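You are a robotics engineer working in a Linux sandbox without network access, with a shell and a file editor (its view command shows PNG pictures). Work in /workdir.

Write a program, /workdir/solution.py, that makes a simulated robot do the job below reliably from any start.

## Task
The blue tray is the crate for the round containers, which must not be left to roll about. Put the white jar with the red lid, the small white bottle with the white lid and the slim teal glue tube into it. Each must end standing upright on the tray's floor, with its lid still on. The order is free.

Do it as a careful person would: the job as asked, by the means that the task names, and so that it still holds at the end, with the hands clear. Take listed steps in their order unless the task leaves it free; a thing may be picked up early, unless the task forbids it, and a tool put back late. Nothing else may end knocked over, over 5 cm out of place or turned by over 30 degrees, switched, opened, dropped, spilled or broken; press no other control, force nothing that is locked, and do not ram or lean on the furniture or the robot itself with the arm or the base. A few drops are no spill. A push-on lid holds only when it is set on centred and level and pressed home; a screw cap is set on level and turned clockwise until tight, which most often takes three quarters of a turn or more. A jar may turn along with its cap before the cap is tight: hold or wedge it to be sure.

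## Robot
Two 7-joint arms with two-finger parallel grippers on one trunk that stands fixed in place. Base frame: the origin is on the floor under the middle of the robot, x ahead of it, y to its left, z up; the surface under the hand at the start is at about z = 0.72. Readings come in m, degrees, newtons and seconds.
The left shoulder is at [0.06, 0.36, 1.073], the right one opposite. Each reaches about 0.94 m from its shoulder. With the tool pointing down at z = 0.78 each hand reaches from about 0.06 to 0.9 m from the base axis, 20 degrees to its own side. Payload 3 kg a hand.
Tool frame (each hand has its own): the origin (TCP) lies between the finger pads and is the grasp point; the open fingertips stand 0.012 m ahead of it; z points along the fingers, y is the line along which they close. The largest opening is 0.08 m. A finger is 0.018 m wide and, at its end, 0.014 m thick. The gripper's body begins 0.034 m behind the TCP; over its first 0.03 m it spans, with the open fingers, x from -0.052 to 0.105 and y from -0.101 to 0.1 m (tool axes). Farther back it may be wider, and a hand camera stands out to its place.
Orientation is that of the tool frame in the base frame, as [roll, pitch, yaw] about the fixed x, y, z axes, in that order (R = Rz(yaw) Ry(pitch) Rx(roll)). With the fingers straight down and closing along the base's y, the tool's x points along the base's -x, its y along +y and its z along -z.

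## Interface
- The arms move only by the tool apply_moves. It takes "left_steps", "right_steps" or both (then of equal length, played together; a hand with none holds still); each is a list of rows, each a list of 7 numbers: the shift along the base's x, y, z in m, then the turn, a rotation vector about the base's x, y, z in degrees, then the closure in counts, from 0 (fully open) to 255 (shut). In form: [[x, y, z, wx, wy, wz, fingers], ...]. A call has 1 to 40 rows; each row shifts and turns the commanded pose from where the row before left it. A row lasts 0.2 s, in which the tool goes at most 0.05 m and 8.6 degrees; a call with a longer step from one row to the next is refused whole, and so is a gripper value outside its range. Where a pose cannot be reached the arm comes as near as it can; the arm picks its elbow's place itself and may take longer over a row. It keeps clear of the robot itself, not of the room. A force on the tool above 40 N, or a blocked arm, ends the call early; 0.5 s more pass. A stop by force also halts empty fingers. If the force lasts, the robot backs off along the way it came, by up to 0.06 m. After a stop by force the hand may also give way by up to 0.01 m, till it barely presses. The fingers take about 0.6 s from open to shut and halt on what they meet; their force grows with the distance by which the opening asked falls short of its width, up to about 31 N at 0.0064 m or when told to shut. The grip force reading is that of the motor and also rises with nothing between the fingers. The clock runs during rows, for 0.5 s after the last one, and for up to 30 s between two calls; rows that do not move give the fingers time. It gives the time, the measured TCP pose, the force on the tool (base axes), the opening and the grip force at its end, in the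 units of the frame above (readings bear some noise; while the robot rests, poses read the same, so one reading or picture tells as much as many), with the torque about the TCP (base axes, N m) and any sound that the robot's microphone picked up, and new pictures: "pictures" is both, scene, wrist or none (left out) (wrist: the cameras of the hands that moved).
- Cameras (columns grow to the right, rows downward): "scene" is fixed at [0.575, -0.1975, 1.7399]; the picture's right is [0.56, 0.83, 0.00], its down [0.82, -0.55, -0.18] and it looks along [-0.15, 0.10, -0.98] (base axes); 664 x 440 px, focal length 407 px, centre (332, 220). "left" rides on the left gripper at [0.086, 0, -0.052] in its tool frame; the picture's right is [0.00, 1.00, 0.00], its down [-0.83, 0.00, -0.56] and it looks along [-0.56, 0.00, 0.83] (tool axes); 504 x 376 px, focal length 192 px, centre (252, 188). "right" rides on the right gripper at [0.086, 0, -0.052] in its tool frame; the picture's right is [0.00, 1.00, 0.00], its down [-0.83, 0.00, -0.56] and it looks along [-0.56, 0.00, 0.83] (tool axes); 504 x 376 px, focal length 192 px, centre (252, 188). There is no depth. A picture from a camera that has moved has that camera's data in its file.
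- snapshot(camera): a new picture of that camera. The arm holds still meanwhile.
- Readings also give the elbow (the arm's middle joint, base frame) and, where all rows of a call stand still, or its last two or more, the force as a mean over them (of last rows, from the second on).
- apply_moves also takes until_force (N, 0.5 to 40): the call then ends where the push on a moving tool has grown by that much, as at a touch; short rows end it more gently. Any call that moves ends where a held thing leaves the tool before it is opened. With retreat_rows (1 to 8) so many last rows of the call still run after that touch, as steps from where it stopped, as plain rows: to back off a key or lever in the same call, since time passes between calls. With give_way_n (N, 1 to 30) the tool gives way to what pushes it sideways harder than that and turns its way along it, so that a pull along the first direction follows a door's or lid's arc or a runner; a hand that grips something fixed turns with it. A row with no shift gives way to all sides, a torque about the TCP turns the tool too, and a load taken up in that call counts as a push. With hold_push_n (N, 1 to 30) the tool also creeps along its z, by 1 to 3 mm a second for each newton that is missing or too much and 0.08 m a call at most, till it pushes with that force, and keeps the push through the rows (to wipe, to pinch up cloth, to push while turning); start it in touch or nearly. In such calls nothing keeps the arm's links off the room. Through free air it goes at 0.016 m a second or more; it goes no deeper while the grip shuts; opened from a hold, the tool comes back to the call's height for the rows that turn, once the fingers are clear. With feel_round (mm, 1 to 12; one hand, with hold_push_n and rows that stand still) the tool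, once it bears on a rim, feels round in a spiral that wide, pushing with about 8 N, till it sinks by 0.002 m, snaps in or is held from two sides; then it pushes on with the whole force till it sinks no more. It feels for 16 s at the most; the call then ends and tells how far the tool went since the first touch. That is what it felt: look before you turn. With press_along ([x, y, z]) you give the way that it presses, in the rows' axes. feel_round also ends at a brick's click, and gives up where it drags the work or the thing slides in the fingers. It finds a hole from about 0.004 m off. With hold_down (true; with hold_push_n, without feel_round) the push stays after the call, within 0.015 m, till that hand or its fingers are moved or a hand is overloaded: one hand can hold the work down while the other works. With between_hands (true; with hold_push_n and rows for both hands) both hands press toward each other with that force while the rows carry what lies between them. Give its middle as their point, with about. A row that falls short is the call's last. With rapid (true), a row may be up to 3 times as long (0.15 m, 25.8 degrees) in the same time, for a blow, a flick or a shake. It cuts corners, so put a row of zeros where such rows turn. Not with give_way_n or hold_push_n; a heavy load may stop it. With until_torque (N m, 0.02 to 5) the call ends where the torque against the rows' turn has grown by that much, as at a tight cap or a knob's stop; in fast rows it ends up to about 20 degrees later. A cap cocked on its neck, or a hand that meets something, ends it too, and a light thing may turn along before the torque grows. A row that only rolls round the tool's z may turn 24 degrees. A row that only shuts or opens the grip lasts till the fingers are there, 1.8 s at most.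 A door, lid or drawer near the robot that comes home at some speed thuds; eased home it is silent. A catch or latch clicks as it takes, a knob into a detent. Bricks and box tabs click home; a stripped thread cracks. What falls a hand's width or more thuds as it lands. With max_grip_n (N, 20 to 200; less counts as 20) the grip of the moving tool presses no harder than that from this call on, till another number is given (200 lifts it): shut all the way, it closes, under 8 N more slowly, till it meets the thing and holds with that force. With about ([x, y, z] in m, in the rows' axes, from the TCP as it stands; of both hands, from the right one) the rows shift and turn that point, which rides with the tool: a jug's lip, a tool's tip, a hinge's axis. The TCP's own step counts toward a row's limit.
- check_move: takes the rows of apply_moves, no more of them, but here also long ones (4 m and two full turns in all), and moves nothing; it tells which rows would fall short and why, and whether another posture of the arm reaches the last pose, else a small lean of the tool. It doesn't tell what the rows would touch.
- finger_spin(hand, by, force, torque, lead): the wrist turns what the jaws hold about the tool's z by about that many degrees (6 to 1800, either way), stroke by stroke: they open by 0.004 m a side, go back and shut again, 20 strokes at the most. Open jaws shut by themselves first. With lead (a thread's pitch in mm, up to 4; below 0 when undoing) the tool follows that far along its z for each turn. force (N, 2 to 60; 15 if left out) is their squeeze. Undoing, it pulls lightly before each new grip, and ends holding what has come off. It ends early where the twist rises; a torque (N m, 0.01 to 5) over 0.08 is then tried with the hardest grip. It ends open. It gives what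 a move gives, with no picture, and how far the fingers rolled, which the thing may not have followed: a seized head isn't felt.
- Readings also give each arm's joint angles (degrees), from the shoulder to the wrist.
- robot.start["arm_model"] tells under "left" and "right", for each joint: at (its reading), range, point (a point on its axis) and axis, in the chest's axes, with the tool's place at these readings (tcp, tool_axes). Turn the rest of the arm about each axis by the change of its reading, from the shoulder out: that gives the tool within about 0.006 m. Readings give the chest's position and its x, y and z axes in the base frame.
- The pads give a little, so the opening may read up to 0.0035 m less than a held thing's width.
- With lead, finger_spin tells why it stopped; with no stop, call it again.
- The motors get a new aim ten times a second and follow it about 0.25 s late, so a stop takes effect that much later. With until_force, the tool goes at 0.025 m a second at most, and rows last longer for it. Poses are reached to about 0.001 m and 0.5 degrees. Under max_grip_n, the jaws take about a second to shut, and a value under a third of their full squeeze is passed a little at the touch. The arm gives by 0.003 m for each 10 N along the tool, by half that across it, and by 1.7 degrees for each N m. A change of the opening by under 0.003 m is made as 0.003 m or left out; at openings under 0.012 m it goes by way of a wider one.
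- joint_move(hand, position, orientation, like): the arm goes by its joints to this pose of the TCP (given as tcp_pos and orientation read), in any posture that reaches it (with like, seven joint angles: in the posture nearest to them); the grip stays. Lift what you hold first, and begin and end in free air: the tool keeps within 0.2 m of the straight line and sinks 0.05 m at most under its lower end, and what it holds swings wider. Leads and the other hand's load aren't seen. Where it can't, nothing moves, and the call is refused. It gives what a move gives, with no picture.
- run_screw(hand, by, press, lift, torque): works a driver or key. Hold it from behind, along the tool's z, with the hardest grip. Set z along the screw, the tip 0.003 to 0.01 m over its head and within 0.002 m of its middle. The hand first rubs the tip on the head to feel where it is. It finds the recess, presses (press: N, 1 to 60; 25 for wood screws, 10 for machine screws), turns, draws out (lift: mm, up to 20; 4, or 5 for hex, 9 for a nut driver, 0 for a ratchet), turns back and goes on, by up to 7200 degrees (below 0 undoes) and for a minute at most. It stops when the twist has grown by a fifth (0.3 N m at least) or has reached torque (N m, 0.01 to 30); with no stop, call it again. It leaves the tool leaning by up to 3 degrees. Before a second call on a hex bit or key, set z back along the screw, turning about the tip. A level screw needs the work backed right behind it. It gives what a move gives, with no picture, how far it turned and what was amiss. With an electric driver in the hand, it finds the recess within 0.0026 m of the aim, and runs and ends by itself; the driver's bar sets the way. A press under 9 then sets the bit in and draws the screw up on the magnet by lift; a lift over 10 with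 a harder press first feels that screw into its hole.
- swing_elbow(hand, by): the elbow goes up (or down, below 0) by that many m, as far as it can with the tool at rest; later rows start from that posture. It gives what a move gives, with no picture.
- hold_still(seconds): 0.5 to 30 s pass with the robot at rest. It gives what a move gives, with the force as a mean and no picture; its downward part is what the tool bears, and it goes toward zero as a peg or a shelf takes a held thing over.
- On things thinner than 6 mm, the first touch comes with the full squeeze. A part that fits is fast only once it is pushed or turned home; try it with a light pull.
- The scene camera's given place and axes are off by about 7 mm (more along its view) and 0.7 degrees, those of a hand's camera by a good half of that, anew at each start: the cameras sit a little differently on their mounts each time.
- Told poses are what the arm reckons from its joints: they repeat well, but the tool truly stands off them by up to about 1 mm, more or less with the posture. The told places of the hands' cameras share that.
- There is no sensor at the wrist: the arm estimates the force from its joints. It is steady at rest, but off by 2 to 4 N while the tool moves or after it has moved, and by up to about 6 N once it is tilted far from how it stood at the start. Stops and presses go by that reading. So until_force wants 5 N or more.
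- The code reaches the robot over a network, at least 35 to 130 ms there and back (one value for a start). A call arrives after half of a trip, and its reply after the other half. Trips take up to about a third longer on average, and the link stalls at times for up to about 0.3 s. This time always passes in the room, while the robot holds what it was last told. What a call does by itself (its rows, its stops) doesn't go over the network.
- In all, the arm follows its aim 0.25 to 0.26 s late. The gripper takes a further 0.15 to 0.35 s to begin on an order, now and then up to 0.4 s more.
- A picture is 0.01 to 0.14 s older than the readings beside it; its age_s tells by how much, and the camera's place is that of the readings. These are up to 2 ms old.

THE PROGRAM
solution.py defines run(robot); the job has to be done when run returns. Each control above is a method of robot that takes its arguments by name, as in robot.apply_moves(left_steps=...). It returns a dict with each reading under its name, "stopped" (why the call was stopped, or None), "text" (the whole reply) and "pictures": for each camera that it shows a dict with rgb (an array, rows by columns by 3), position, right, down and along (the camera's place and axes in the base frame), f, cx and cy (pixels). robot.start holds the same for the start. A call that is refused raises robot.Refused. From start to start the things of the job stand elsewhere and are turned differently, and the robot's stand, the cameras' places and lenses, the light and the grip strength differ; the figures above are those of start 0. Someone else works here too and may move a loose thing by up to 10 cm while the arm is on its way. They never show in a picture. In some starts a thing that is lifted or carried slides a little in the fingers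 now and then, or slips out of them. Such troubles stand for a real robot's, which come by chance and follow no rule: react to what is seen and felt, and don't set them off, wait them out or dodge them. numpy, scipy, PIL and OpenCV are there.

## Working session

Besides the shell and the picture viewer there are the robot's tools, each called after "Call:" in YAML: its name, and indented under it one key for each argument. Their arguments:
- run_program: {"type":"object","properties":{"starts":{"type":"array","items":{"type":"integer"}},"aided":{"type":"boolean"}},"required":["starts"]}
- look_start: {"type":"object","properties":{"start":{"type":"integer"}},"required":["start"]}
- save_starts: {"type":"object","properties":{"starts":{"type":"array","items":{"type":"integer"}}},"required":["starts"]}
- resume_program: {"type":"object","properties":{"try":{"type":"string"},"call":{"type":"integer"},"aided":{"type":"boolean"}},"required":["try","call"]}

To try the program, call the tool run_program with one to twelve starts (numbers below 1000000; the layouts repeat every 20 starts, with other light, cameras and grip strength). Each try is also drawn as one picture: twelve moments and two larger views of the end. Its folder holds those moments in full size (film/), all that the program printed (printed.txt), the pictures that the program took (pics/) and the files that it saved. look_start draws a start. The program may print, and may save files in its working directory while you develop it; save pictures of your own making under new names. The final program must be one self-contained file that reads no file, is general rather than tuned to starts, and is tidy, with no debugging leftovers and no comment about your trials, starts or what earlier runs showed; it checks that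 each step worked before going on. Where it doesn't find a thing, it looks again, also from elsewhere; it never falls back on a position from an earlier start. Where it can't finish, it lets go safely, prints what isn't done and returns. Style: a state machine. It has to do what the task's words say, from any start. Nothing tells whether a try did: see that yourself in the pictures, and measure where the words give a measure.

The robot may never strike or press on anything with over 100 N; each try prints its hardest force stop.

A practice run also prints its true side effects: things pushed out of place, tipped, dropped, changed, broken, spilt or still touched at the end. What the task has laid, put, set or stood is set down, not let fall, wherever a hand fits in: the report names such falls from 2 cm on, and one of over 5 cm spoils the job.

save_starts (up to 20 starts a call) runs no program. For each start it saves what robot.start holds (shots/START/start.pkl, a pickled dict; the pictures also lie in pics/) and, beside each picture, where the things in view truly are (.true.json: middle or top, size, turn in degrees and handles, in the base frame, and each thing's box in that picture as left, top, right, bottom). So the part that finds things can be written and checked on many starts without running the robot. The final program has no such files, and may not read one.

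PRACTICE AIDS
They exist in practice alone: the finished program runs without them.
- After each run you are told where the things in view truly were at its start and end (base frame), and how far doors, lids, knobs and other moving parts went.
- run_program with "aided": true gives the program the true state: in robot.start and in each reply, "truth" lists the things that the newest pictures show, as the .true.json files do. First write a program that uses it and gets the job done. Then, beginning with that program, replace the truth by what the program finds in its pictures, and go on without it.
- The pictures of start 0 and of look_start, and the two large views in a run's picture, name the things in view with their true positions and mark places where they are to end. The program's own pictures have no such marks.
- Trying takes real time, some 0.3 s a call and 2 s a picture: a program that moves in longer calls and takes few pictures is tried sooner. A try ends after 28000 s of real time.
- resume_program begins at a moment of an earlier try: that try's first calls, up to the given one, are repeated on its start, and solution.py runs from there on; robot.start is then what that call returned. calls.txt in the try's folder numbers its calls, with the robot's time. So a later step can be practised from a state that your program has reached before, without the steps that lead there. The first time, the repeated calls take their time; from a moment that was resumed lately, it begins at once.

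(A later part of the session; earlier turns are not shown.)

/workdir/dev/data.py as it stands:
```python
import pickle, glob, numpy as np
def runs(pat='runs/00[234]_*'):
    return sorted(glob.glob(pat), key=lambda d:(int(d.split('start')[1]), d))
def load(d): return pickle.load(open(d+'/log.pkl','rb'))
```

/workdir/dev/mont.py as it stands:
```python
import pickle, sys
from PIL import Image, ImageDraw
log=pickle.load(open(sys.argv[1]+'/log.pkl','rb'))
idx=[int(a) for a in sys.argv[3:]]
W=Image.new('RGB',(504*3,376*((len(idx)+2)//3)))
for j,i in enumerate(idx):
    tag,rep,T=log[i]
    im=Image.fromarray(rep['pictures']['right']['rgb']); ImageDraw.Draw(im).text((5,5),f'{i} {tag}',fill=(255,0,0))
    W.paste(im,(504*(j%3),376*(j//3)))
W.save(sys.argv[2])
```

View /workdir/dev/a.png

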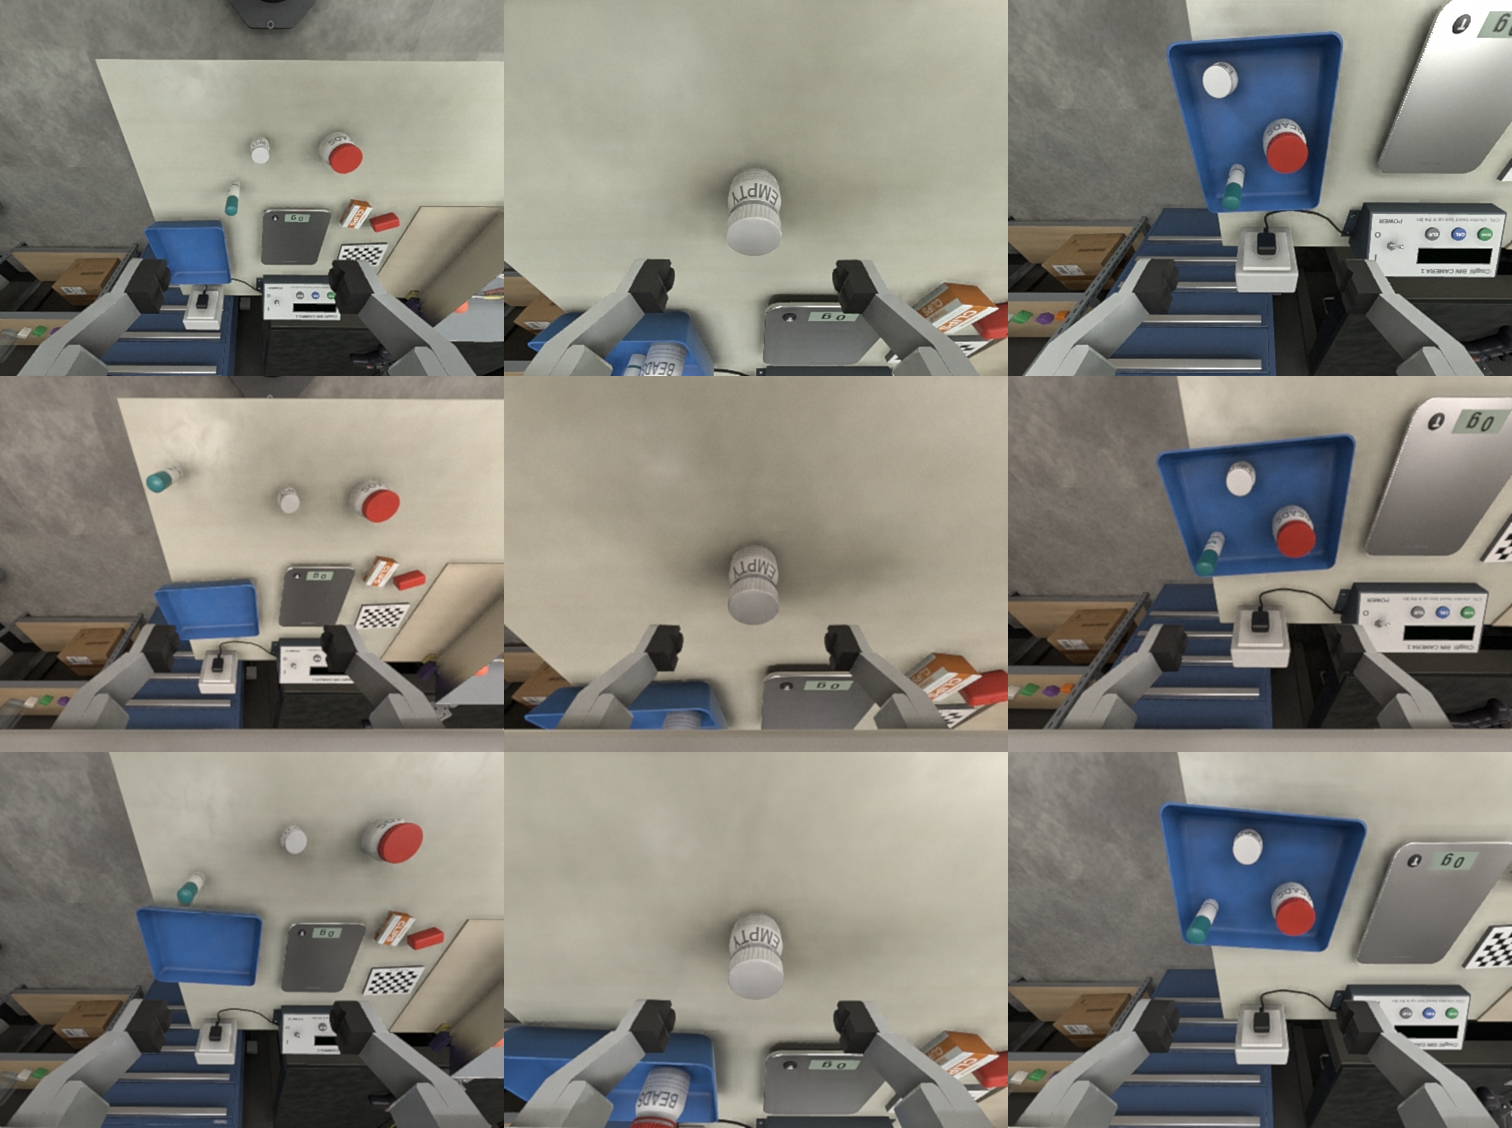

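```bash
cd /workdir; python3 dev/mont.py runs/004_start12 dev/a.png 5 6 7 12 13 14 19 20 21; python3 - <<'E'
import json,glob,numpy as np
for s in range(20):
    T={}
    for f in glob.glob(f'shots/{s}/**/*.true.json',recursive=True):
        j=json.load(open(f)); j=j.get('things',j) if isinstance(j,dict) else j
        for t in j:
            if 'centre' in t: T[t['name']]=t
    C=[T[n] for n in ('glue stick','bead pot','pill bottle') if n in T]
    o=[]
    for n,t in T.items():
        if n in ('glue stick','bead pot','pill bottle') or 'lid' in n or 'tray' in n: continue
        top=t.get('foot_top_z',[0,0])[1]
        d=min(np.hypot(*(np.array(t['centre'][:2])-c['centre'][:2])) for c in C)
        if d<0.2 and top>0.72: o.append((n,top,round(d,3)))
    print(s,o)
E
```

```text
0 [('clip box', 0.746, np.float64(0.196))]
1 [('clip box', 0.746, np.float64(0.196))]
2 [('clip box', 0.746, np.float64(0.196))]
3 [('clip box', 0.746, np.float64(0.196))]
4 [('clip box', 0.746, np.float64(0.196))]
5 [('clip box', 0.746, np.float64(0.196))]
6 [('clip box', 0.746, np.float64(0.196))]
7 [('clip box', 0.746, np.float64(0.196))]
8 [('clip box', 0.746, np.float64(0.196))]
9 [('clip box', 0.746, np.float64(0.196))]
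10 [('clip box', 0.746, np.float64(0.196))]
11 [('clip box', 0.746, np.float64(0.196))]
12 [('clip box', 0.746, np.float64(0.196))]
13 [('clip box', 0.746, np.float64(0.196))]
14 [('clip box', 0.746, np.float64(0.196))]
15 [('clip box', 0.746, np.float64(0.196))]
16 [('clip box', 0.746, np.float64(0.196))]
17 [('clip box', 0.746, np.float64(0.196))]
18 [('clip box', 0.746, np.float64(0.196))]
19 [('clip box', 0.746, np.float64(0.196))]
```

View /workdir/dev/a.png

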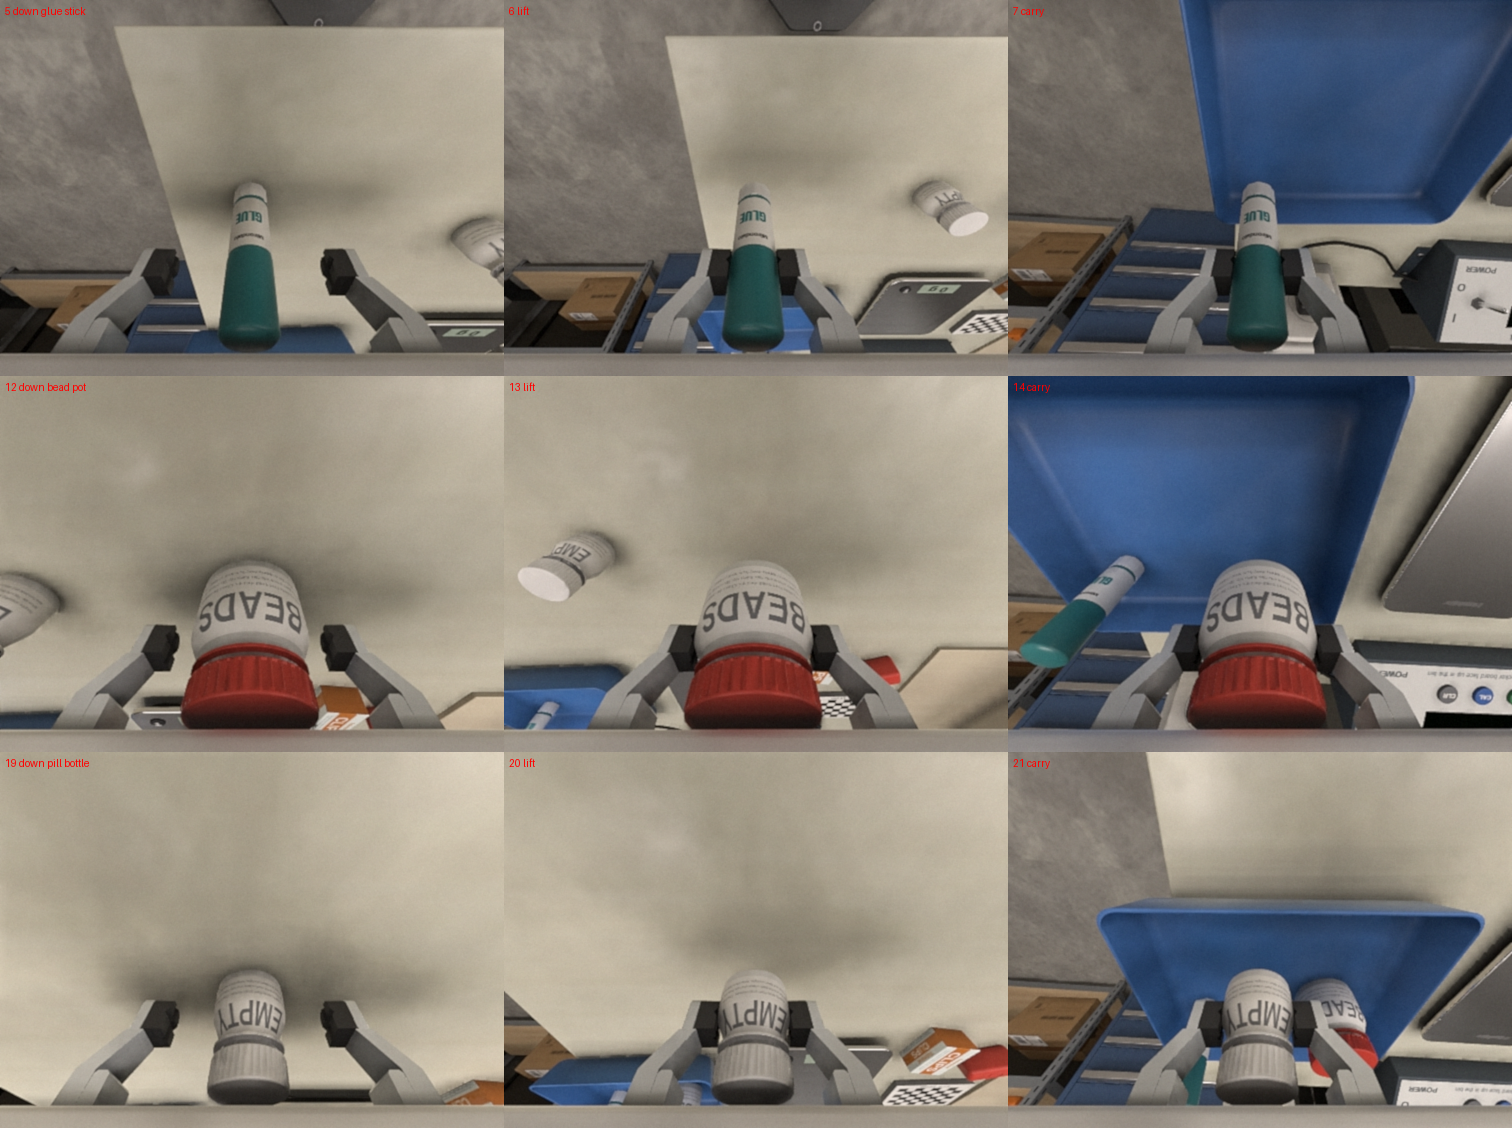

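```bash
cd /workdir; ls -R shots/3 | head -20; python3 - <<'E'
import sys; sys.path.insert(0,'dev')
from data import *
for d in runs():
    T=load(d)[2][2]
    C=[T[n] for n in ('glue stick','bead pot','pill bottle') if n in T]
    o=[]
    for n,t in T.items():
        if n in ('glue stick','bead pot','pill bottle') or 'lid' in n or 'tray' in n: continue
        top=t.get('foot_top_z',[0,0])[1]
        dd=min(np.hypot(*(np.array(t['centre'][:2])-c['centre'][:2])) for c in C)
        if dd<0.25 and top>0.72: o.append((n,top,round(float(dd),3),t['centre'][:2]))
    print(d[-7:],o)
print(T.keys())
E
```

```text
shots/3:
pics
start.pkl

shots/3/pics:
000_left.json
000_left.png
000_left.true.json
000_right.json
000_right.png
000_right.true.json
000_scene.json
000_scene.png
000_scene.true.json
_start0 [('clip box', 0.746, 0.196, [0.605, 0.178])]
_start1 [('clip box', 0.746, 0.196, [0.555, 0.178]), ('kitchen scale', 0.738, 0.207, [0.65, 0.035])]
_start2 [('clip box', 0.746, 0.196, [0.655, 0.278]), ('kitchen scale', 0.738, 0.222, [0.75, 0.135])]
_start3 [('clip box', 0.746, 0.196, [0.655, 0.178]), ('kitchen scale', 0.738, 0.231, [0.75, 0.035])]
_start4 [('clip box', 0.746, 0.196, [0.605, 0.228])]
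_start5 [('clip box', 0.746, 0.196, [0.605, 0.228])]
_start6 [('clip box', 0.746, 0.196, [0.655, 0.228])]
_start7 [('clip box', 0.746, 0.196, [0.655, 0.278])]
_start8 [('clip box', 0.746, 0.196, [0.605, 0.178])]
_start9 [('clip box', 0.746, 0.196, [0.605, 0.228])]
start10 [('clip box', 0.746, 0.196, [0.605, 0.228])]
start11 [('clip box', 0.746, 0.196, [0.555, 0.228])]
start12 [('clip box', 0.746, 0.196, [0.605, 0.228])]
start13 [('clip box', 0.746, 0.196, [0.605, 0.278])]
start14 [('clip box', 0.746, 0.196, [0.555, 0.228])]
start15 [('clip box', 0.746, 0.196, [0.555, 0.278])]
start16 [('clip box', 0.746, 0.196, [0.655, 0.278])]
start17 [('clip box', 0.746, 0.196, [0.555, 0.228])]
start18 [('clip box', 0.746, 0.196, [0.555, 0.228])]
start19 [('clip box', 0.746, 0.196, [0.655, 0.278])]
dict_keys(['bead pot', 'pill bottle', 'glue stick', 'bead pot lid', 'clip box', 'kitchen scale tare button', 'pill bottle lid', 'long toy block', 'kitchen scale', 'sorting tray', 'checker board', 'CAL button', 'CLR button', 'SCAN button'])
```

```bash
cd /workdir; cp solution.py dev/probe.py; cat > dev/sight.py <<'E'
import itertools
from dataclasses import dataclass

import cv2
import numpy as np
from scipy.optimize import minimize
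from scipy.spatial.transform import Rotation

UP = np.array([0.0, 0.0, 1.0])
BENCH_Z = 0.72
TRAY_RIM, TRAY_FLOOR = np.array([0.100, 0.125]), np.array([0.089, 0.114])    # half sizes
RIM_Z, FLOOR_Z = BENCH_Z + 0.040, BENCH_Z + 0.004
WHITE, RED, TEAL, BLUE, BENCH, SEEN = range(6)                               # layers of a View
CIRCLE = np.array([[np.cos(a), np.sin(a)] for a in np.arange(24) * np.pi / 12])
CORNERS = np.array([[1, 1], [-1, 1], [-1, -1], [1, -1]])


@dataclass(frozen=True)
class Kind:
    """A container: body and lid as (height, radius) rings above its foot."""
    name: str
    body: tuple
    lid: tuple
    lid_colour: int

    @property
    def radius(self):
        return max(radius for _, radius in self.body + self.lid)

    @property
    def height(self):
        return self.lid[-1][0]

    @property
    def grip(self):
        """Height of the deepest grip that keeps the palm off the lid."""
        return self.height - 0.027


KINDS = (
    Kind('jar', ((0, .027), (.004, .030), (.046, .030), (.055, .026)),
         ((.055, .0263), (.0695, .0263), (.071, .025)), RED),
    Kind('glue tube', ((0, .0115), (.060, .0118)),
         ((.060, .0123), (.094, .0123), (.097, .010)), TEAL),
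    Kind('bottle', ((0, .016), (.003, .0185), (.030, .0185), (.037, .0155)),
         ((.037, .016), (.053, .0155)), WHITE),
)


def direction(angle):
    return np.array([np.cos(angle), np.sin(angle), 0.0])


def turned(points, angle):
    """Plane points in the axes of a frame that is turned by angle."""
    x, y = points[..., 0], points[..., 1]
    return np.stack([x * np.cos(angle) + y * np.sin(angle),
                     y * np.cos(angle) - x * np.sin(angle)], axis=-1)


@dataclass
class Container:
    kind: Kind
    foot: np.ndarray
    axis: np.ndarray

    @property
    def upright(self):
        return self.axis[2] > 0.95

    def at(self, height):
        return self.foot + height * self.axis

    def rings(self, profile):
        x, y, z = self.axis
        across = np.array([[-y, x, 0], [-x * z, -y * z, x * x + y * y]]) if z < 0.9 else \
            np.array([[z, 0, -x], [-x * y, x * x + z * z, -y * z]])
        circle = CIRCLE @ (across / np.linalg.norm(across[0]))
        return np.vstack([self.at(height) + radius * circle for height, radius in profile])

    def shell(self, grow=0.0):
        kind = self.kind
        return self.rings([(height + (grow if height > kind.height / 2 else -grow), radius + grow)
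                           for height, radius in kind.body + kind.lid])


@dataclass
class Tray:
    centre: np.ndarray
    yaw: float

    def room(self, points):
        """How far the points lie inside the floor's edge."""
        return np.min(TRAY_FLOOR - np.abs(turned(points[..., :2] - self.centre, self.yaw)), axis=-1)

    def shell(self, grow=0.0):
        points = []
        for half, z in ((TRAY_RIM, RIM_Z), (TRAY_FLOOR + 0.002, BENCH_Z)):
            plan = (CORNERS[:, None] * (half - 0.012) + CIRCLE[::2] * (0.012 + grow)).reshape(-1, 2)
            points.append(np.c_[turned(plan, -self.yaw) + self.centre, np.full(len(plan), z)])
        return np.vstack(points)


@dataclass
class Bench:
    """The two edges of the bench that bound the work: near and right."""
    corner: np.ndarray
    yaw: float

    def room(self, points):
        return np.min(turned(points[..., :2], self.yaw) - self.corner, axis=-1)


def tool_pose(reply, hand='right'):
    attitude = Rotation.from_euler('xyz', reply[hand + '_orientation'], degrees=True)
    return np.array(reply[hand + '_tcp_pos']), attitude.as_matrix()


def chroma(rgb):
    """Log red/green and blue/green ratios, which shading leaves unchanged."""
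    level = np.log(cv2.GaussianBlur(rgb.astype(np.float32), (0, 0), 1.0) + 4)
    return level[..., [0, 2]] - level[..., [1]]


def bench_tint(rgb):
    """Chroma of the bench, the largest bright surface under the hand."""
    upper = rgb[:len(rgb) * 2 // 3]
    brightness = upper.sum(axis=2)
    return np.median(chroma(upper)[brightness > np.median(brightness)], axis=0)


def climb(score, start, step):
    """The local maximum of score near start, as (value, place)."""
    simplex = np.vstack([start, start + np.diag(np.broadcast_to(step, len(start)))])
    result = minimize(lambda place: -score(place), start, method='Nelder-Mead',
                      options={'initial_simplex': simplex, 'xatol': 2e-4, 'fatol': np.inf})
    return -result.fun, result.x


class View:
    """A hand-camera picture as layers of evidence, from -1 (against) to 1 (for a colour)."""

    def __init__(self, reply, tint, mount_error):
        picture = reply['pictures']['right']
        self.tcp, self.tool = tool_pose(reply)
        self.origin = np.array(picture['position']) + self.tool @ mount_error
        self.axes = np.column_stack([picture['right'], picture['down'], picture['along']])
        self.f, self.centre = picture['f'], np.array([picture['cx'], picture['cy']]) - 0.5
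        r, b = np.moveaxis(chroma(picture['rgb']) - tint, 2, 0)
        blue = np.minimum((b - .3) / .1, (-r - .15) / .1)
        self.layers = np.clip(np.dstack([
            np.minimum.reduce([(b - .02) / .025, (.3 - b) / .1, (.2 - np.abs(r + .03)) / .1]),
            np.minimum((r - .4) / .2, (b + .35) / .1),
            np.minimum((-r - .2) / .12, (.3 - b) / .08),
            blue,
            np.maximum(np.minimum((.025 - np.abs(b)) / .01, (.06 - np.abs(r)) / .02), np.minimum(blue, 0)),
            np.ones_like(r)]), -1, 1).astype(np.float32)
        self.layers[int(self.centre[1] + 0.77 * self.f):] = 0
        half = reply['right_finger_gap'] / 2
        for side in (-1, 1):
            finger = [(x, side * (half + y), z) for x in (-.011, .011)
                      for y, z in ((0, .013), (.016, .013), (0, -.012), (.012, -.036), (.042, -.036))]
            self.hide(self.tcp + finger @ self.tool.T)

    def project(self, points):
        local = (points - self.origin) @ self.axes
        return local[:, :2] / np.maximum(local[:, 2:], 0.01) * self.f + self.centre

    def outline(self, points):
        return cv2.convexHull(self.project(points).astype(np.float32))[:, 0]

    def hide(self, points):
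        """Discard the evidence within the outline of points that are accounted for."""
        mask = np.zeros(self.layers.shape[:2], np.uint8)
        cv2.fillConvexPoly(mask, np.round(self.outline(points)).astype(np.int32), 1)
        self.layers[mask > 0] = 0
        self.row_sums = np.cumsum(np.pad(self.layers, ((0, 0), (1, 0), (0, 0))), axis=1)

    def sums(self, points):
        """The sum of each layer within the outline of points."""
        ring = self.outline(points)
        ring = np.roll(ring, -ring[:, 1].argmin(), axis=0)
        last = ring[:, 1].argmax()
        top, bottom = np.clip(ring[[0, last], 1], 0, len(self.layers) - 1)
        rows = top + (bottom - top) * (np.arange(48) + 0.5) / 48
        sides = np.sort([np.interp(rows, side[:, 1], side[:, 0])
                         for side in (ring[:last + 1], np.vstack([ring[:1], ring[:last - 1:-1]]))], axis=0)
        left, right = cv2.remap(self.row_sums, np.float32(sides + 0.5), np.float32([rows, rows]),
                                cv2.INTER_LINEAR, borderMode=cv2.BORDER_REPLICATE)
        return (right - left).mean(axis=0) * (bottom - top)

    def share_seen(self, points):
        return self.sums(points)[SEEN] / max(cv2.contourArea(self.outline(points)), 1)

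    def peaks(self, layer, radius, z, bench):
        """Places at height z over the bench that show a patch of that colour and size."""
        cell = 0.005
        grid = np.stack(np.meshgrid(np.arange(0.1, 1.0, cell), np.arange(-0.6, 0.6, cell), [z]), -1)[:, :, 0]
        pixels = np.float32(self.project(grid.reshape(-1, 3)).reshape(*grid.shape[:2], 2))
        plan = cv2.remap(self.layers[..., layer] + self.layers[..., SEEN], pixels, None, cv2.INTER_LINEAR)
        patch = cv2.GaussianBlur(plan, (0, 0), 0.6 * radius / cell) \
            - cv2.GaussianBlur(plan, (0, 0), 1.6 * radius / cell)
        top = (patch == cv2.dilate(patch, np.ones((5, 5)))) & (patch > 0.1) & (bench.room(grid) > -0.03)
        return grid[top][np.argsort(-patch[top])[:12]]

    def on_ray(self, point, z):
        """The point at height z that lines up with point in the picture."""
        return self.origin + (point - self.origin) * (z - self.origin[2]) / (point[2] - self.origin[2])


def mean(sums, layer):
    return sums[layer] / (sums[SEEN] + 5)


def container_match(view, thing):
    """How well the picture shows that container there, from -1 to 1."""
    kind = thing.kind
    whole = view.sums(thing.shell())
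    if (view.origin - thing.at(kind.lid[0][0])) @ thing.axis > 0:
        lid = view.sums(thing.rings(kind.lid))
        body = whole - lid
    else:
        body = view.sums(thing.rings(kind.body))
        lid = whole - body
    around = view.sums(thing.shell(0.006)) - whole
    inside = (lid[kind.lid_colour] + body[WHITE]) / (whole[SEEN] + 5)
    return (inside - max(mean(around, WHITE), mean(around, kind.lid_colour))) / 2


def resting(kind, place, tray):
    """The container upright at (x, y), or lying with its middle at (x, y, heading)."""
    z = FLOOR_Z if tray and tray.room(place[:2]) > 0 else BENCH_Z
    if len(place) == 2:
        return Container(kind, np.append(place, z), UP)
    axis = direction(place[2] / kind.height)
    return Container(kind, np.append(place[:2], z + kind.radius) - axis * kind.height / 2, axis)


def find_container(view, kind, bench, tray, allowed=lambda thing: True):
    """The best match for that kind in the view, standing or lying, as (match, container)."""
    def score(place):
        thing = resting(kind, place, tray)
        if not allowed(thing) or bench.room(thing.at(kind.height / 2)) < -0.02:
            return -1
        return container_match(view, thing) * min(1, view.share_seen(thing.shell()) / 0.7)

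    mark = kind.height / 2 if kind.lid_colour == WHITE else (kind.lid[0][0] + kind.height) / 2
    standing, lying = [], []
    for peak in view.peaks(kind.lid_colour, kind.radius, BENCH_Z + mark, bench):
        standing.append(peak[:2])
        low = view.on_ray(peak, BENCH_Z + kind.radius)
        for heading in np.arange(12) * np.pi / 6:
            middle = low - direction(heading) * (mark - kind.height / 2)
            lying.append(np.append(middle[:2], heading * kind.height))
    fits = [climb(score, place, 0.005) for places in (standing, lying)
            for place in sorted(places, key=score, reverse=True)[:3]]
    return [(m, resting(kind, p, tray)) for m, p in fits]


def find_tray(view, bench):
    """The best match for the tray in the view, as (match, tray)."""
    def tray_at(place):
        return Tray(place[:2], place[2] / 0.1)

    def score(place):
        tray = tray_at(place)
        inside = view.sums(tray.shell())
        around = view.sums(tray.shell(0.015)) - inside
        match = (mean(inside, BLUE) - mean(around, BLUE)) / 2
        return match * min(1, view.share_seen(tray.shell()) / 0.4)

    places = [np.append(peak[:2], yaw * 0.1) for peak in view.peaks(BLUE, 0.08, RIM_Z, bench)
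              for yaw in np.arange(8) * np.pi / 8]
    fits = [climb(score, place, 0.02) for place in sorted(places, key=score, reverse=True)[:4]]
    return [(m, tray_at(p)) for m, p in fits]


def find_bench(view):
    def score(place):
        plan = np.array(list(itertools.product((place[0], 0.7), (place[1], 0.2))))
        return view.sums(np.c_[turned(plan, -place[2] / 0.3), np.full(4, BENCH_Z)])[BENCH]

    place = np.array([0.35, -0.15, 0.0])
    for step in (-0.05, 0.01):
        _, place = climb(score, place, step)
    return Bench(place[:2], place[2] / 0.3)


def pad_marks(replies):
    grey = np.max([reply['pictures']['right']['rgb'].max(axis=2) for reply in replies], axis=0)
    return grey
E
cat > dev/t1.py <<'E'
import sys; sys.path.insert(0,'dev')
from data import *
from sight import *
import time
E=pickle.load(open('dev/camtruth.pkl','rb'))
NAME={'jar':'bead pot','glue tube':'glue stick','bottle':'pill bottle'}
tiles=[]
for d in runs():
    log=load(d); rep,T=[(l[1],l[2]) for l in log if l[0]=='survey'][0]
    t0=time.time()
    tint=bench_tint(rep['pictures']['right']['rgb']); v=View(rep,tint,E[d][:3])
    bench=find_bench(v)
    im=rep['pictures']['right']['rgb'][...,::-1].copy()
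    im[v.layers[...,SEEN]==0]//=2
    plan=np.array(list(itertools.product((bench.corner[0],.7),(bench.corner[1],.2))))
    def draw(P,c): cv2.polylines(im,[np.round(v.outline(P)*16).astype(np.int32)],True,c,1,cv2.LINE_AA,4)
    draw(np.c_[turned(plan,-bench.yaw),np.full(4,.72)],(255,0,255))
    m,tray=max(find_tray(v,bench),key=lambda f:f[0]); tt=T['sorting tray']; draw(tray.shell(),(0,255,255))
    s=f"{d[-7:]} B {np.round(bench.corner,3)} {np.degrees(bench.yaw):.1f} T {m:.2f} {np.round((tray.centre-tt['centre'][:2])*1000)} {(np.degrees(tray.yaw)-tt['yaw']+90)%180-90:.1f}"
    for k in KINDS:
        F=sorted(find_container(v,k,bench,tray),key=lambda f:-f[0]); m,c=F[0]; tr=np.array(T[NAME[k.name]]['centre'][:2])
        far=[f[0] for f in F if np.linalg.norm(f[1].at(k.height/2)[:2]-tr)>.06]; ly=[f[0] for f in F if not f[1].upright]
        s+=f" | {m:.2f} {'U' if c.upright else 'L'} {np.round((c.foot[:2]-tr)*1000)} ly {max(ly):.2f} far {max(far+[-1]):.2f}"
        draw(c.shell(),(0,255,0)); v.hide(c.shell(.002))
    print(s,f'{time.time()-t0:.1f}s'); tiles.append(im)
cv2.imwrite('dev/a.png',np.vstack([np.hstack(tiles[i:i+3]) for i in range(0,9,3)]))
E
python3 dev/t1.py
```

```text
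_start0 B [ 0.272 -0.411] 10.2 T 0.70 [-12. -28.] -89.3 | 0.78 U [-1.  1.] ly 0.45 far 0.45 | 0.59 U [-3. -2.] ly 0.29 far 0.27 | 0.76 U [2. 0.] ly 0.73 far 0.39 0.6s
_start1 B [ 0.084 -0.477] 27.9 T 0.69 [-15.  18.] -89.1 | 0.79 U [-3.  4.] ly 0.37 far 0.37 | 0.54 U [-1.  3.] ly 0.36 far 0.36 | 0.78 U [-0.  1.] ly 0.71 far 0.41 0.6s
_start2 B [ 0.33  -0.268] 3.5 T 0.86 [ 4. -4.] -0.4 | 0.77 U [ 1. -0.] ly 0.38 far 0.40 | 0.54 U [3. 0.] ly 0.40 far 0.40 | 0.75 U [3. 1.] ly 0.74 far 0.38 0.6s
_start3 B [ 0.322 -0.431] 11.1 T 0.87 [15. -2.] 1.0 | 0.78 U [1. 6.] ly 0.37 far 0.38 | 0.46 U [ 5. -0.] ly 0.37 far 0.37 | 0.74 U [3. 2.] ly 0.73 far 0.50 0.6s
_start4 B [ 0.138 -0.485] 30.8 T 0.94 [ 2. -3.] -1.1 | 0.79 U [-2.  2.] ly 0.37 far 0.40 | 0.60 U [-1.  3.] ly 0.48 far 0.07 | 0.80 U [1. 2.] ly 0.67 far 0.43 0.6s
_start5 B [ 0.279 -0.301] 1.5 T 0.84 [7. 0.] 0.3 | 0.78 U [-3.  5.] ly 0.37 far 0.39 | 0.26 U [-4.  0.] ly 0.25 far 0.25 | 0.85 U [-1.  4.] ly 0.70 far 0.40 0.6s
_start6 B [ 0.254 -0.474] 23.7 T 0.88 [ 7. -4.] 0.1 | 0.79 U [-2.  4.] ly 0.38 far 0.39 | 0.34 U [-6.  4.] ly 0.29 far 0.29 | 0.77 U [0. 2.] ly 0.71 far 0.47 0.6s
_start7 B [ 0.326 -0.25 ] 1.7 T 0.80 [ 6. -1.] -0.2 | 0.76 U [-2.  4.] ly 0.39 far 0.40 | 0.48 U [-1. -1.] ly 0.23 far 0.23 | 0.80 U [0. 4.] ly 0.76 far 0.38 0.5sTraceback (most recent call last):
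  File "/workdir/dev/t1.py", line 18, in <module>
    m,tray=max(find_tray(v,bench),key=lambda f:f[0]); tt=T['sorting tray']; draw(tray.shell(),(0,255,255))
           ~~~^^^^^^^^^^^^^^^^^^^^^^^^^^^^^^^^^^^^^^
ValueError: max() iterable argument is empty
```

View /workdir/dev/a.png

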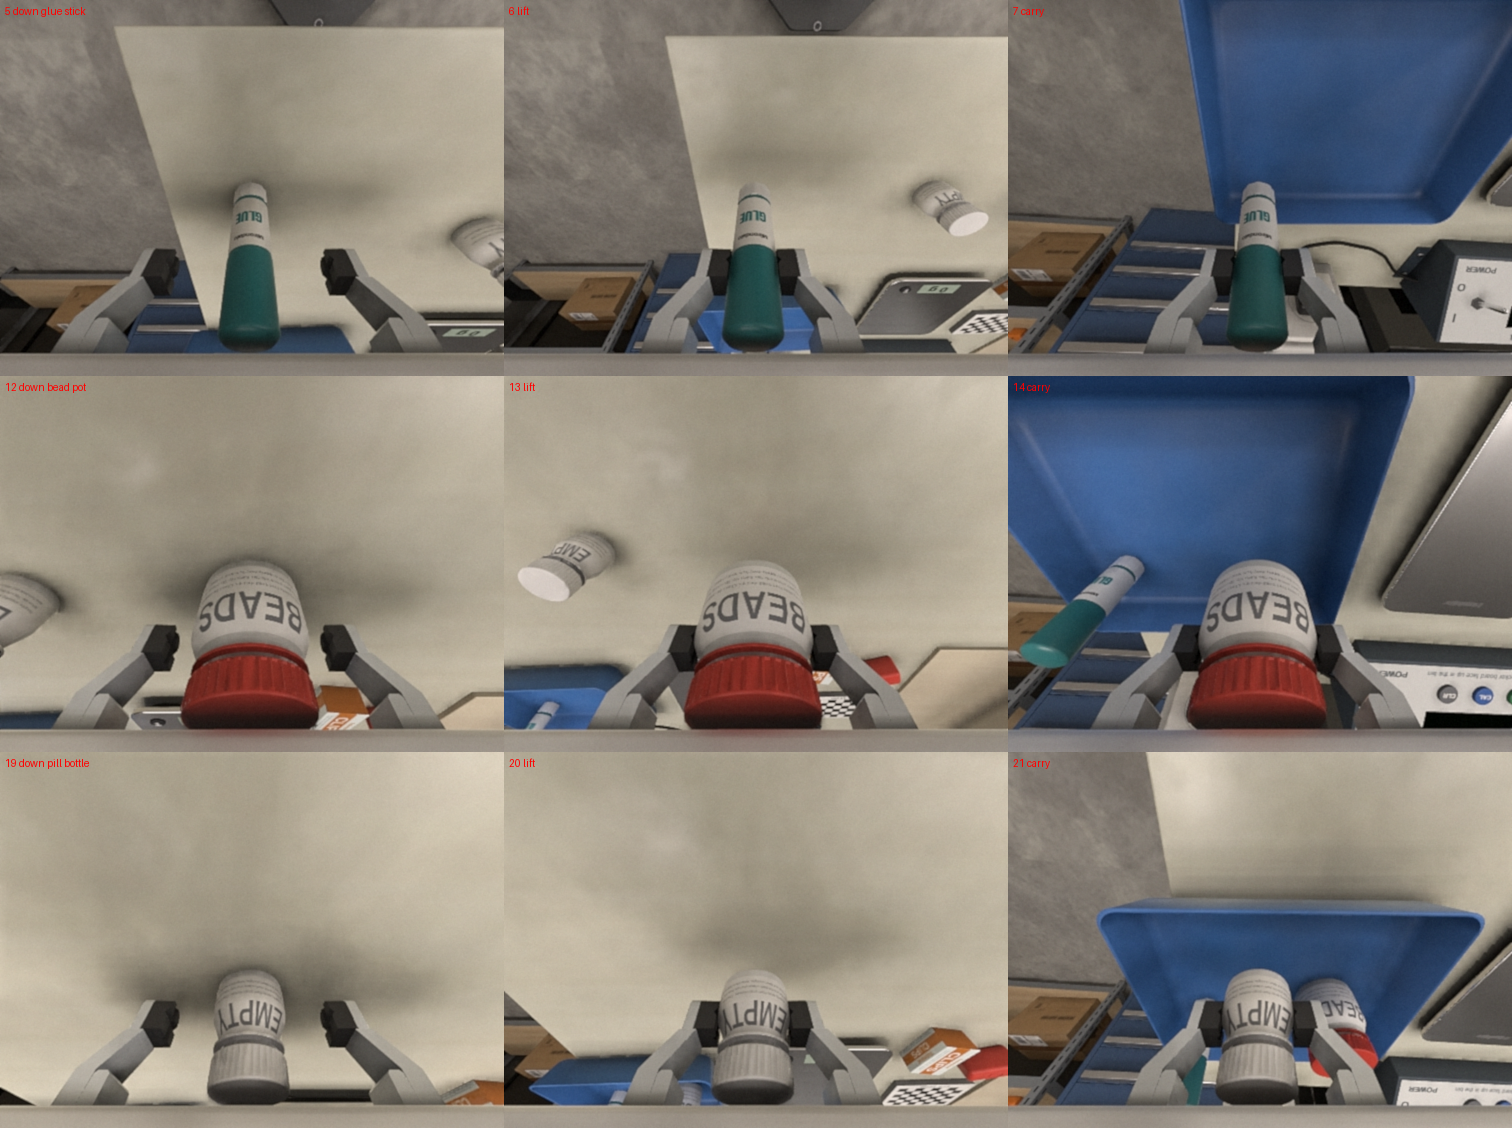

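```bash
cd /workdir; cat > dev/t2.py <<'E'
import sys; sys.path.insert(0,'dev')
from data import *
from sight import *
E=pickle.load(open('dev/camtruth.pkl','rb'))
rows=[]
for d in ['runs/003_start3','runs/003_start5','runs/003_start6','runs/003_start8']:
    log=load(d); rep,T=[(l[1],l[2]) for l in log if l[0]=='survey'][0]
    tint=bench_tint(rep['pictures']['right']['rgb']); v=View(rep,tint,E[d][:3]); print(tint)
    im=rep['pictures']['right']['rgb'][...,::-1].copy()
    g=lambda k:((v.layers[...,k]+1)*127).astype(np.uint8)
    w=np.dstack([g(WHITE),np.maximum(g(WHITE),g(TEAL)),np.maximum(g(WHITE),g(RED))]); w[v.layers[...,SEEN]==0]=60
    b=np.dstack([g(BLUE),g(BENCH),g(BENCH)])
    rows.append(np.hstack([im,w,b]))
cv2.imwrite('dev/a.png',np.vstack(rows))
E
python3 dev/t2.py
```

```text
[-0.00103045 -0.09846258]
[ 0.02269268 -0.13011122]
[ 0.0197258  -0.11838174]
[ 0.00815964 -0.08154249]
```

View /workdir/dev/a.png

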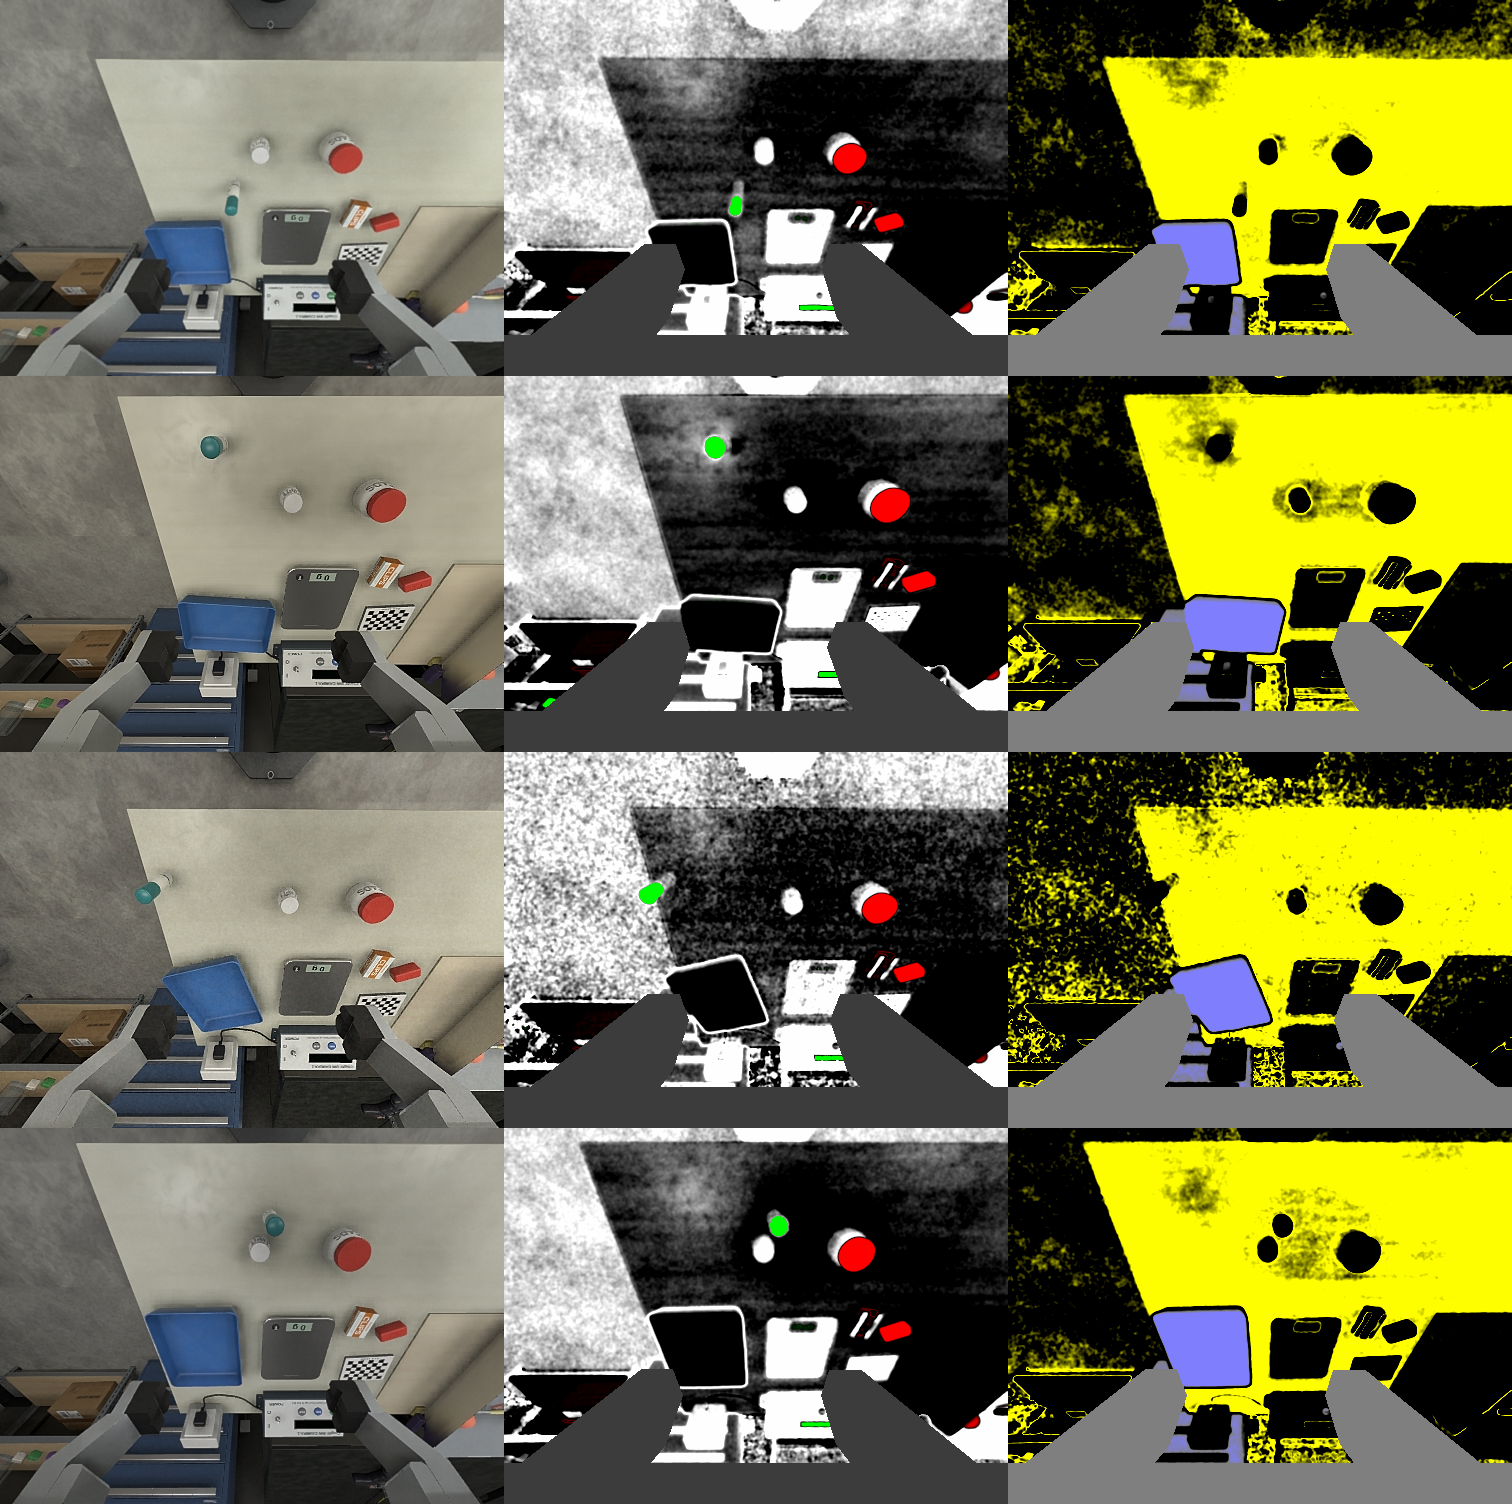

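```bash
cd /workdir; python3 - <<'E'
s=open('dev/sight.py').read()
a=s.index('    def rings(self, profile):'); b=s.index('@dataclass\nclass Tray')
s=s[:a]+'''    def shell(self, part=None, grow=0.0):
        """Points on the surface of a part (by default the whole), grown all round."""
        rings = np.array(part or self.kind.body + self.kind.lid, float)
        rings += np.c_[np.sign(rings[:, 0] - rings[:, 0].mean()), np.ones(len(rings))] * grow
        x, y, z = self.axis
        across = np.array([[1 - x * x / (1 + z), -x * y / (1 + z), -x],
                           [-x * y / (1 + z), 1 - y * y / (1 + z), -y]])
        points = rings[:, :1, None] * self.axis + rings[:, 1:, None] * (CIRCLE @ across)
        return self.foot + points.reshape(-1, 3)


'''+s[b:]
a=s.index('def mean(sums'); b=s.index('def resting')
s=s[:a]+'''def contrast(inside, around, layer):
    """How much more of a colour lies inside an outline than round it, from -1 to 1."""
    return (inside[layer] / (inside[SEEN] + 5) - around[layer] / (around[SEEN] + 5)) / 2


def container_match(view, thing):
    """How well the view shows that container there, from -1 to 1."""
    kind = thing.kind
    whole = view.sums(thing.shell())
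    around = view.sums(thing.shell(grow=0.006)) - whole
    if kind.lid_colour == WHITE:
        return contrast(whole, around, WHITE)
    if (view.origin - thing.at(kind.lid[0][0])) @ thing.axis > 0:
        lid = view.sums(thing.shell(kind.lid))
    else:
        lid = whole - view.sums(thing.shell(kind.body))
    around_lid = view.sums(thing.shell(kind.lid, grow=0.006)) - lid
    return 0.6 * contrast(lid, around_lid, kind.lid_colour) + 0.4 * contrast(whole - lid, around, WHITE)


'''+s[b:]
s=s.replace("match = (mean(inside, BLUE) - mean(around, BLUE)) / 2\n        return match * min","return contrast(inside, around, BLUE) * min")
s=s.replace("""    places = [np.append(peak[:2], yaw * 0.1) for peak in view.peaks(BLUE, 0.08, RIM_Z, bench)
              for yaw in np.arange(8) * np.pi / 8]
    fits = [climb(score, place, 0.02) for place in sorted(places, key=score, reverse=True)[:4]]
""","""    fits = [climb(score, np.append(peak[:2], yaw * 0.1), 0.02)
            for peak in view.peaks(BLUE, 0.08, RIM_Z, bench)[:2] for yaw in np.arange(4) * np.pi / 4]
""")
a=s.index('def find_bench'); b=s.index('def pad_marks')
s=s[:a]+'''def find_bench(view):
    """The bench's near and right edges, from a view of that corner."""
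    def score(place):
        near, right, skew = place
        plan = [(near, right), (0.65, right + skew * (0.65 - near) / 0.3),
                (0.65, 0.2), (near - skew * (0.2 - right) / 0.3, 0.2)]
        return view.sums(np.c_[plan, np.full(4, BENCH_Z)])[BENCH]

    place = np.array([0.35, -0.15, 0.0])
    for step in (-0.05, 0.01):
        _, place = climb(score, place, step)
    return Bench(place[:2], np.arctan(place[2] / 0.3))


'''+s[b:]
s=s.replace("return np.min(turned(points[..., :2], self.yaw) - self.corner, axis=-1)","return np.min(turned(points[..., :2] - self.corner, self.yaw), axis=-1)")
open('dev/sight.py','w').write(s)
t=open('dev/t1.py').read()
t=t.replace("plan=np.array(list(itertools.product((bench.corner[0],.7),(bench.corner[1],.2))))","plan=np.array(list(itertools.product((0,.5),(0,.5))))").replace("turned(plan,-bench.yaw),","turned(plan,-bench.yaw)+bench.corner,").replace("c.shell(.002)","c.shell(grow=.002)")
open('dev/t1.py','w').write(t)
E
python3 dev/t1.py
```

```text
_start0 B [ 0.28  -0.342] 0.6 T 0.94 [ 3. -5.] 0.2 | 0.80 U [-0.  2.] ly 0.38 far 0.48 | 0.73 U [-3. -2.] ly 0.45 far 0.39 | 0.76 U [2. 0.] ly 0.73 far 0.39 0.8s
_start1 B [ 0.231 -0.338] 0.1 T 0.94 [2. 1.] 0.1 | 0.78 U [-3.  4.] ly 0.38 far 0.47 | 0.62 U [-1.  3.] ly 0.43 far 0.43 | 0.78 U [-0.  1.] ly 0.71 far 0.41 0.8s
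_start2 B [ 0.332 -0.24 ] -0.4 T 0.86 [ 4. -4.] -0.4 | 0.80 U [1. 1.] ly 0.38 far 0.50 | 0.67 U [ 2. -0.] ly 0.41 far 0.41 | 0.75 U [3. 1.] ly 0.74 far 0.38 0.5s
_start3 B [ 0.329 -0.343] 0.5 T 0.88 [14. -4.] -0.6 | 0.77 U [2. 6.] ly 0.37 far 0.48 | 0.61 U [ 4. -1.] ly 0.41 far 0.41 | 0.74 U [3. 2.] ly 0.73 far 0.50 0.6s
_start4 B [ 0.283 -0.289] 0.1 T 0.94 [ 2. -3.] -1.1 | 0.79 U [-1.  3.] ly 0.38 far 0.48 | 0.56 U [-1.  3.] ly 0.45 far 0.15 | 0.80 U [1. 2.] ly 0.67 far 0.43 0.7s
_start5 B [ 0.28  -0.289] 0.1 T 0.84 [7. 0.] 0.2 | 0.77 U [-3.  5.] ly 0.37 far 0.47 | 0.54 U [-4. -1.] ly 0.43 far 0.18 | 0.85 U [-1.  4.] ly 0.70 far 0.40 0.6s
_start6 B [ 0.329 -0.293] 0.0 T 0.88 [ 7. -4.] 0.1 | 0.79 U [-1.  4.] ly 0.37 far 0.48 | 0.55 U [-3. -4.] ly 0.45 far 0.43 | 0.77 U [0. 2.] ly 0.71 far 0.47 0.6s
_start7 B [ 0.331 -0.239] -0.2 T 0.80 [ 6. -1.] -0.2 | 0.79 U [-2.  4.] ly 0.40 far 0.51 | 0.66 U [-1. -1.] ly 0.49 far 0.24 | 0.80 U [0. 4.] ly 0.76 far 0.38 0.6s
_start8 B [ 0.278 -0.344] -0.1 T 0.92 [ 4. -2.] 0.9 | 0.80 U [-4.  2.] ly 0.39 far 0.46 | 0.67 U [-4.  0.] ly 0.53 far 0.15 | 0.80 U [-3. -0.] ly 0.67 far 0.42 0.7s
_start9 B [ 0.282 -0.291] 0.3 T 0.95 [-1. -0.] -0.5 | 0.77 U [-3.  2.] ly 0.38 far 0.47 | 0.67 U [-2.  0.] ly 0.48 far 0.15 | 0.79 U [-1.  2.] ly 0.68 far 0.43 0.7s
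start10 B [ 0.283 -0.29 ] -0.1 T 0.94 [ 2. -2.] -0.3 | 0.81 U [-1. -1.] ly 0.39 far 0.47 | 0.63 U [-0. -2.] ly 0.47 far 0.15 | 0.82 U [1. 0.] ly 0.70 far 0.42 0.7s
start11 B [ 0.254 -0.288] 0.2 T 0.87 [3. 2.] -0.1 | 0.73 U [-2. -2.] ly 0.41 far 0.47 | 0.66 U [0. 1.] ly 0.52 far 0.13 | 0.86 U [0. 1.] ly 0.64 far 0.36 0.7s
start12 B [ 0.281 -0.29 ] 0.2 T 0.86 [ 0. -1.] -0.7 | 0.77 U [-4.  1.] ly 0.38 far 0.47 | 0.59 U [-5. -1.] ly 0.56 far 0.56 | 0.80 U [-3.  2.] ly 0.67 far 0.41 0.7s
start13 B [ 0.274 -0.233] -1.4 T 0.92 [2. 2.] 0.3 | 0.78 U [-1.  6.] ly 0.37 far 0.52 | 0.61 U [-3.  3.] ly 0.48 far 0.16 | 0.82 U [0. 5.] ly 0.71 far 0.41 0.7s
start14 B [ 0.252 -0.289] -0.2 T 0.86 [ 2. -1.] -0.9 | 0.73 U [-4.  2.] ly 0.40 far 0.47 | 0.58 L [ -15. -109.] ly 0.58 far 0.58 | 0.81 U [-3.  3.] ly 0.65 far 0.41 0.7s
start15 B [ 0.25 -0.24] 0.3 T 0.86 [ 2. -1.] -0.6 | 0.76 U [-1.  2.] ly 0.39 far 0.51 | 0.61 U [-2.  1.] ly 0.46 far 0.14 | 0.82 U [-0.  3.] ly 0.67 far 0.39 0.6sTraceback (most recent call last):
  File "/workdir/dev/t1.py", line 18, in <module>
    m,tray=max(find_tray(v,bench),key=lambda f:f[0]); tt=T['sorting tray']; draw(tray.shell(),(0,255,255))
                                                         ~^^^^^^^^^^^^^^^^
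KeyError: 'sorting tray'
```

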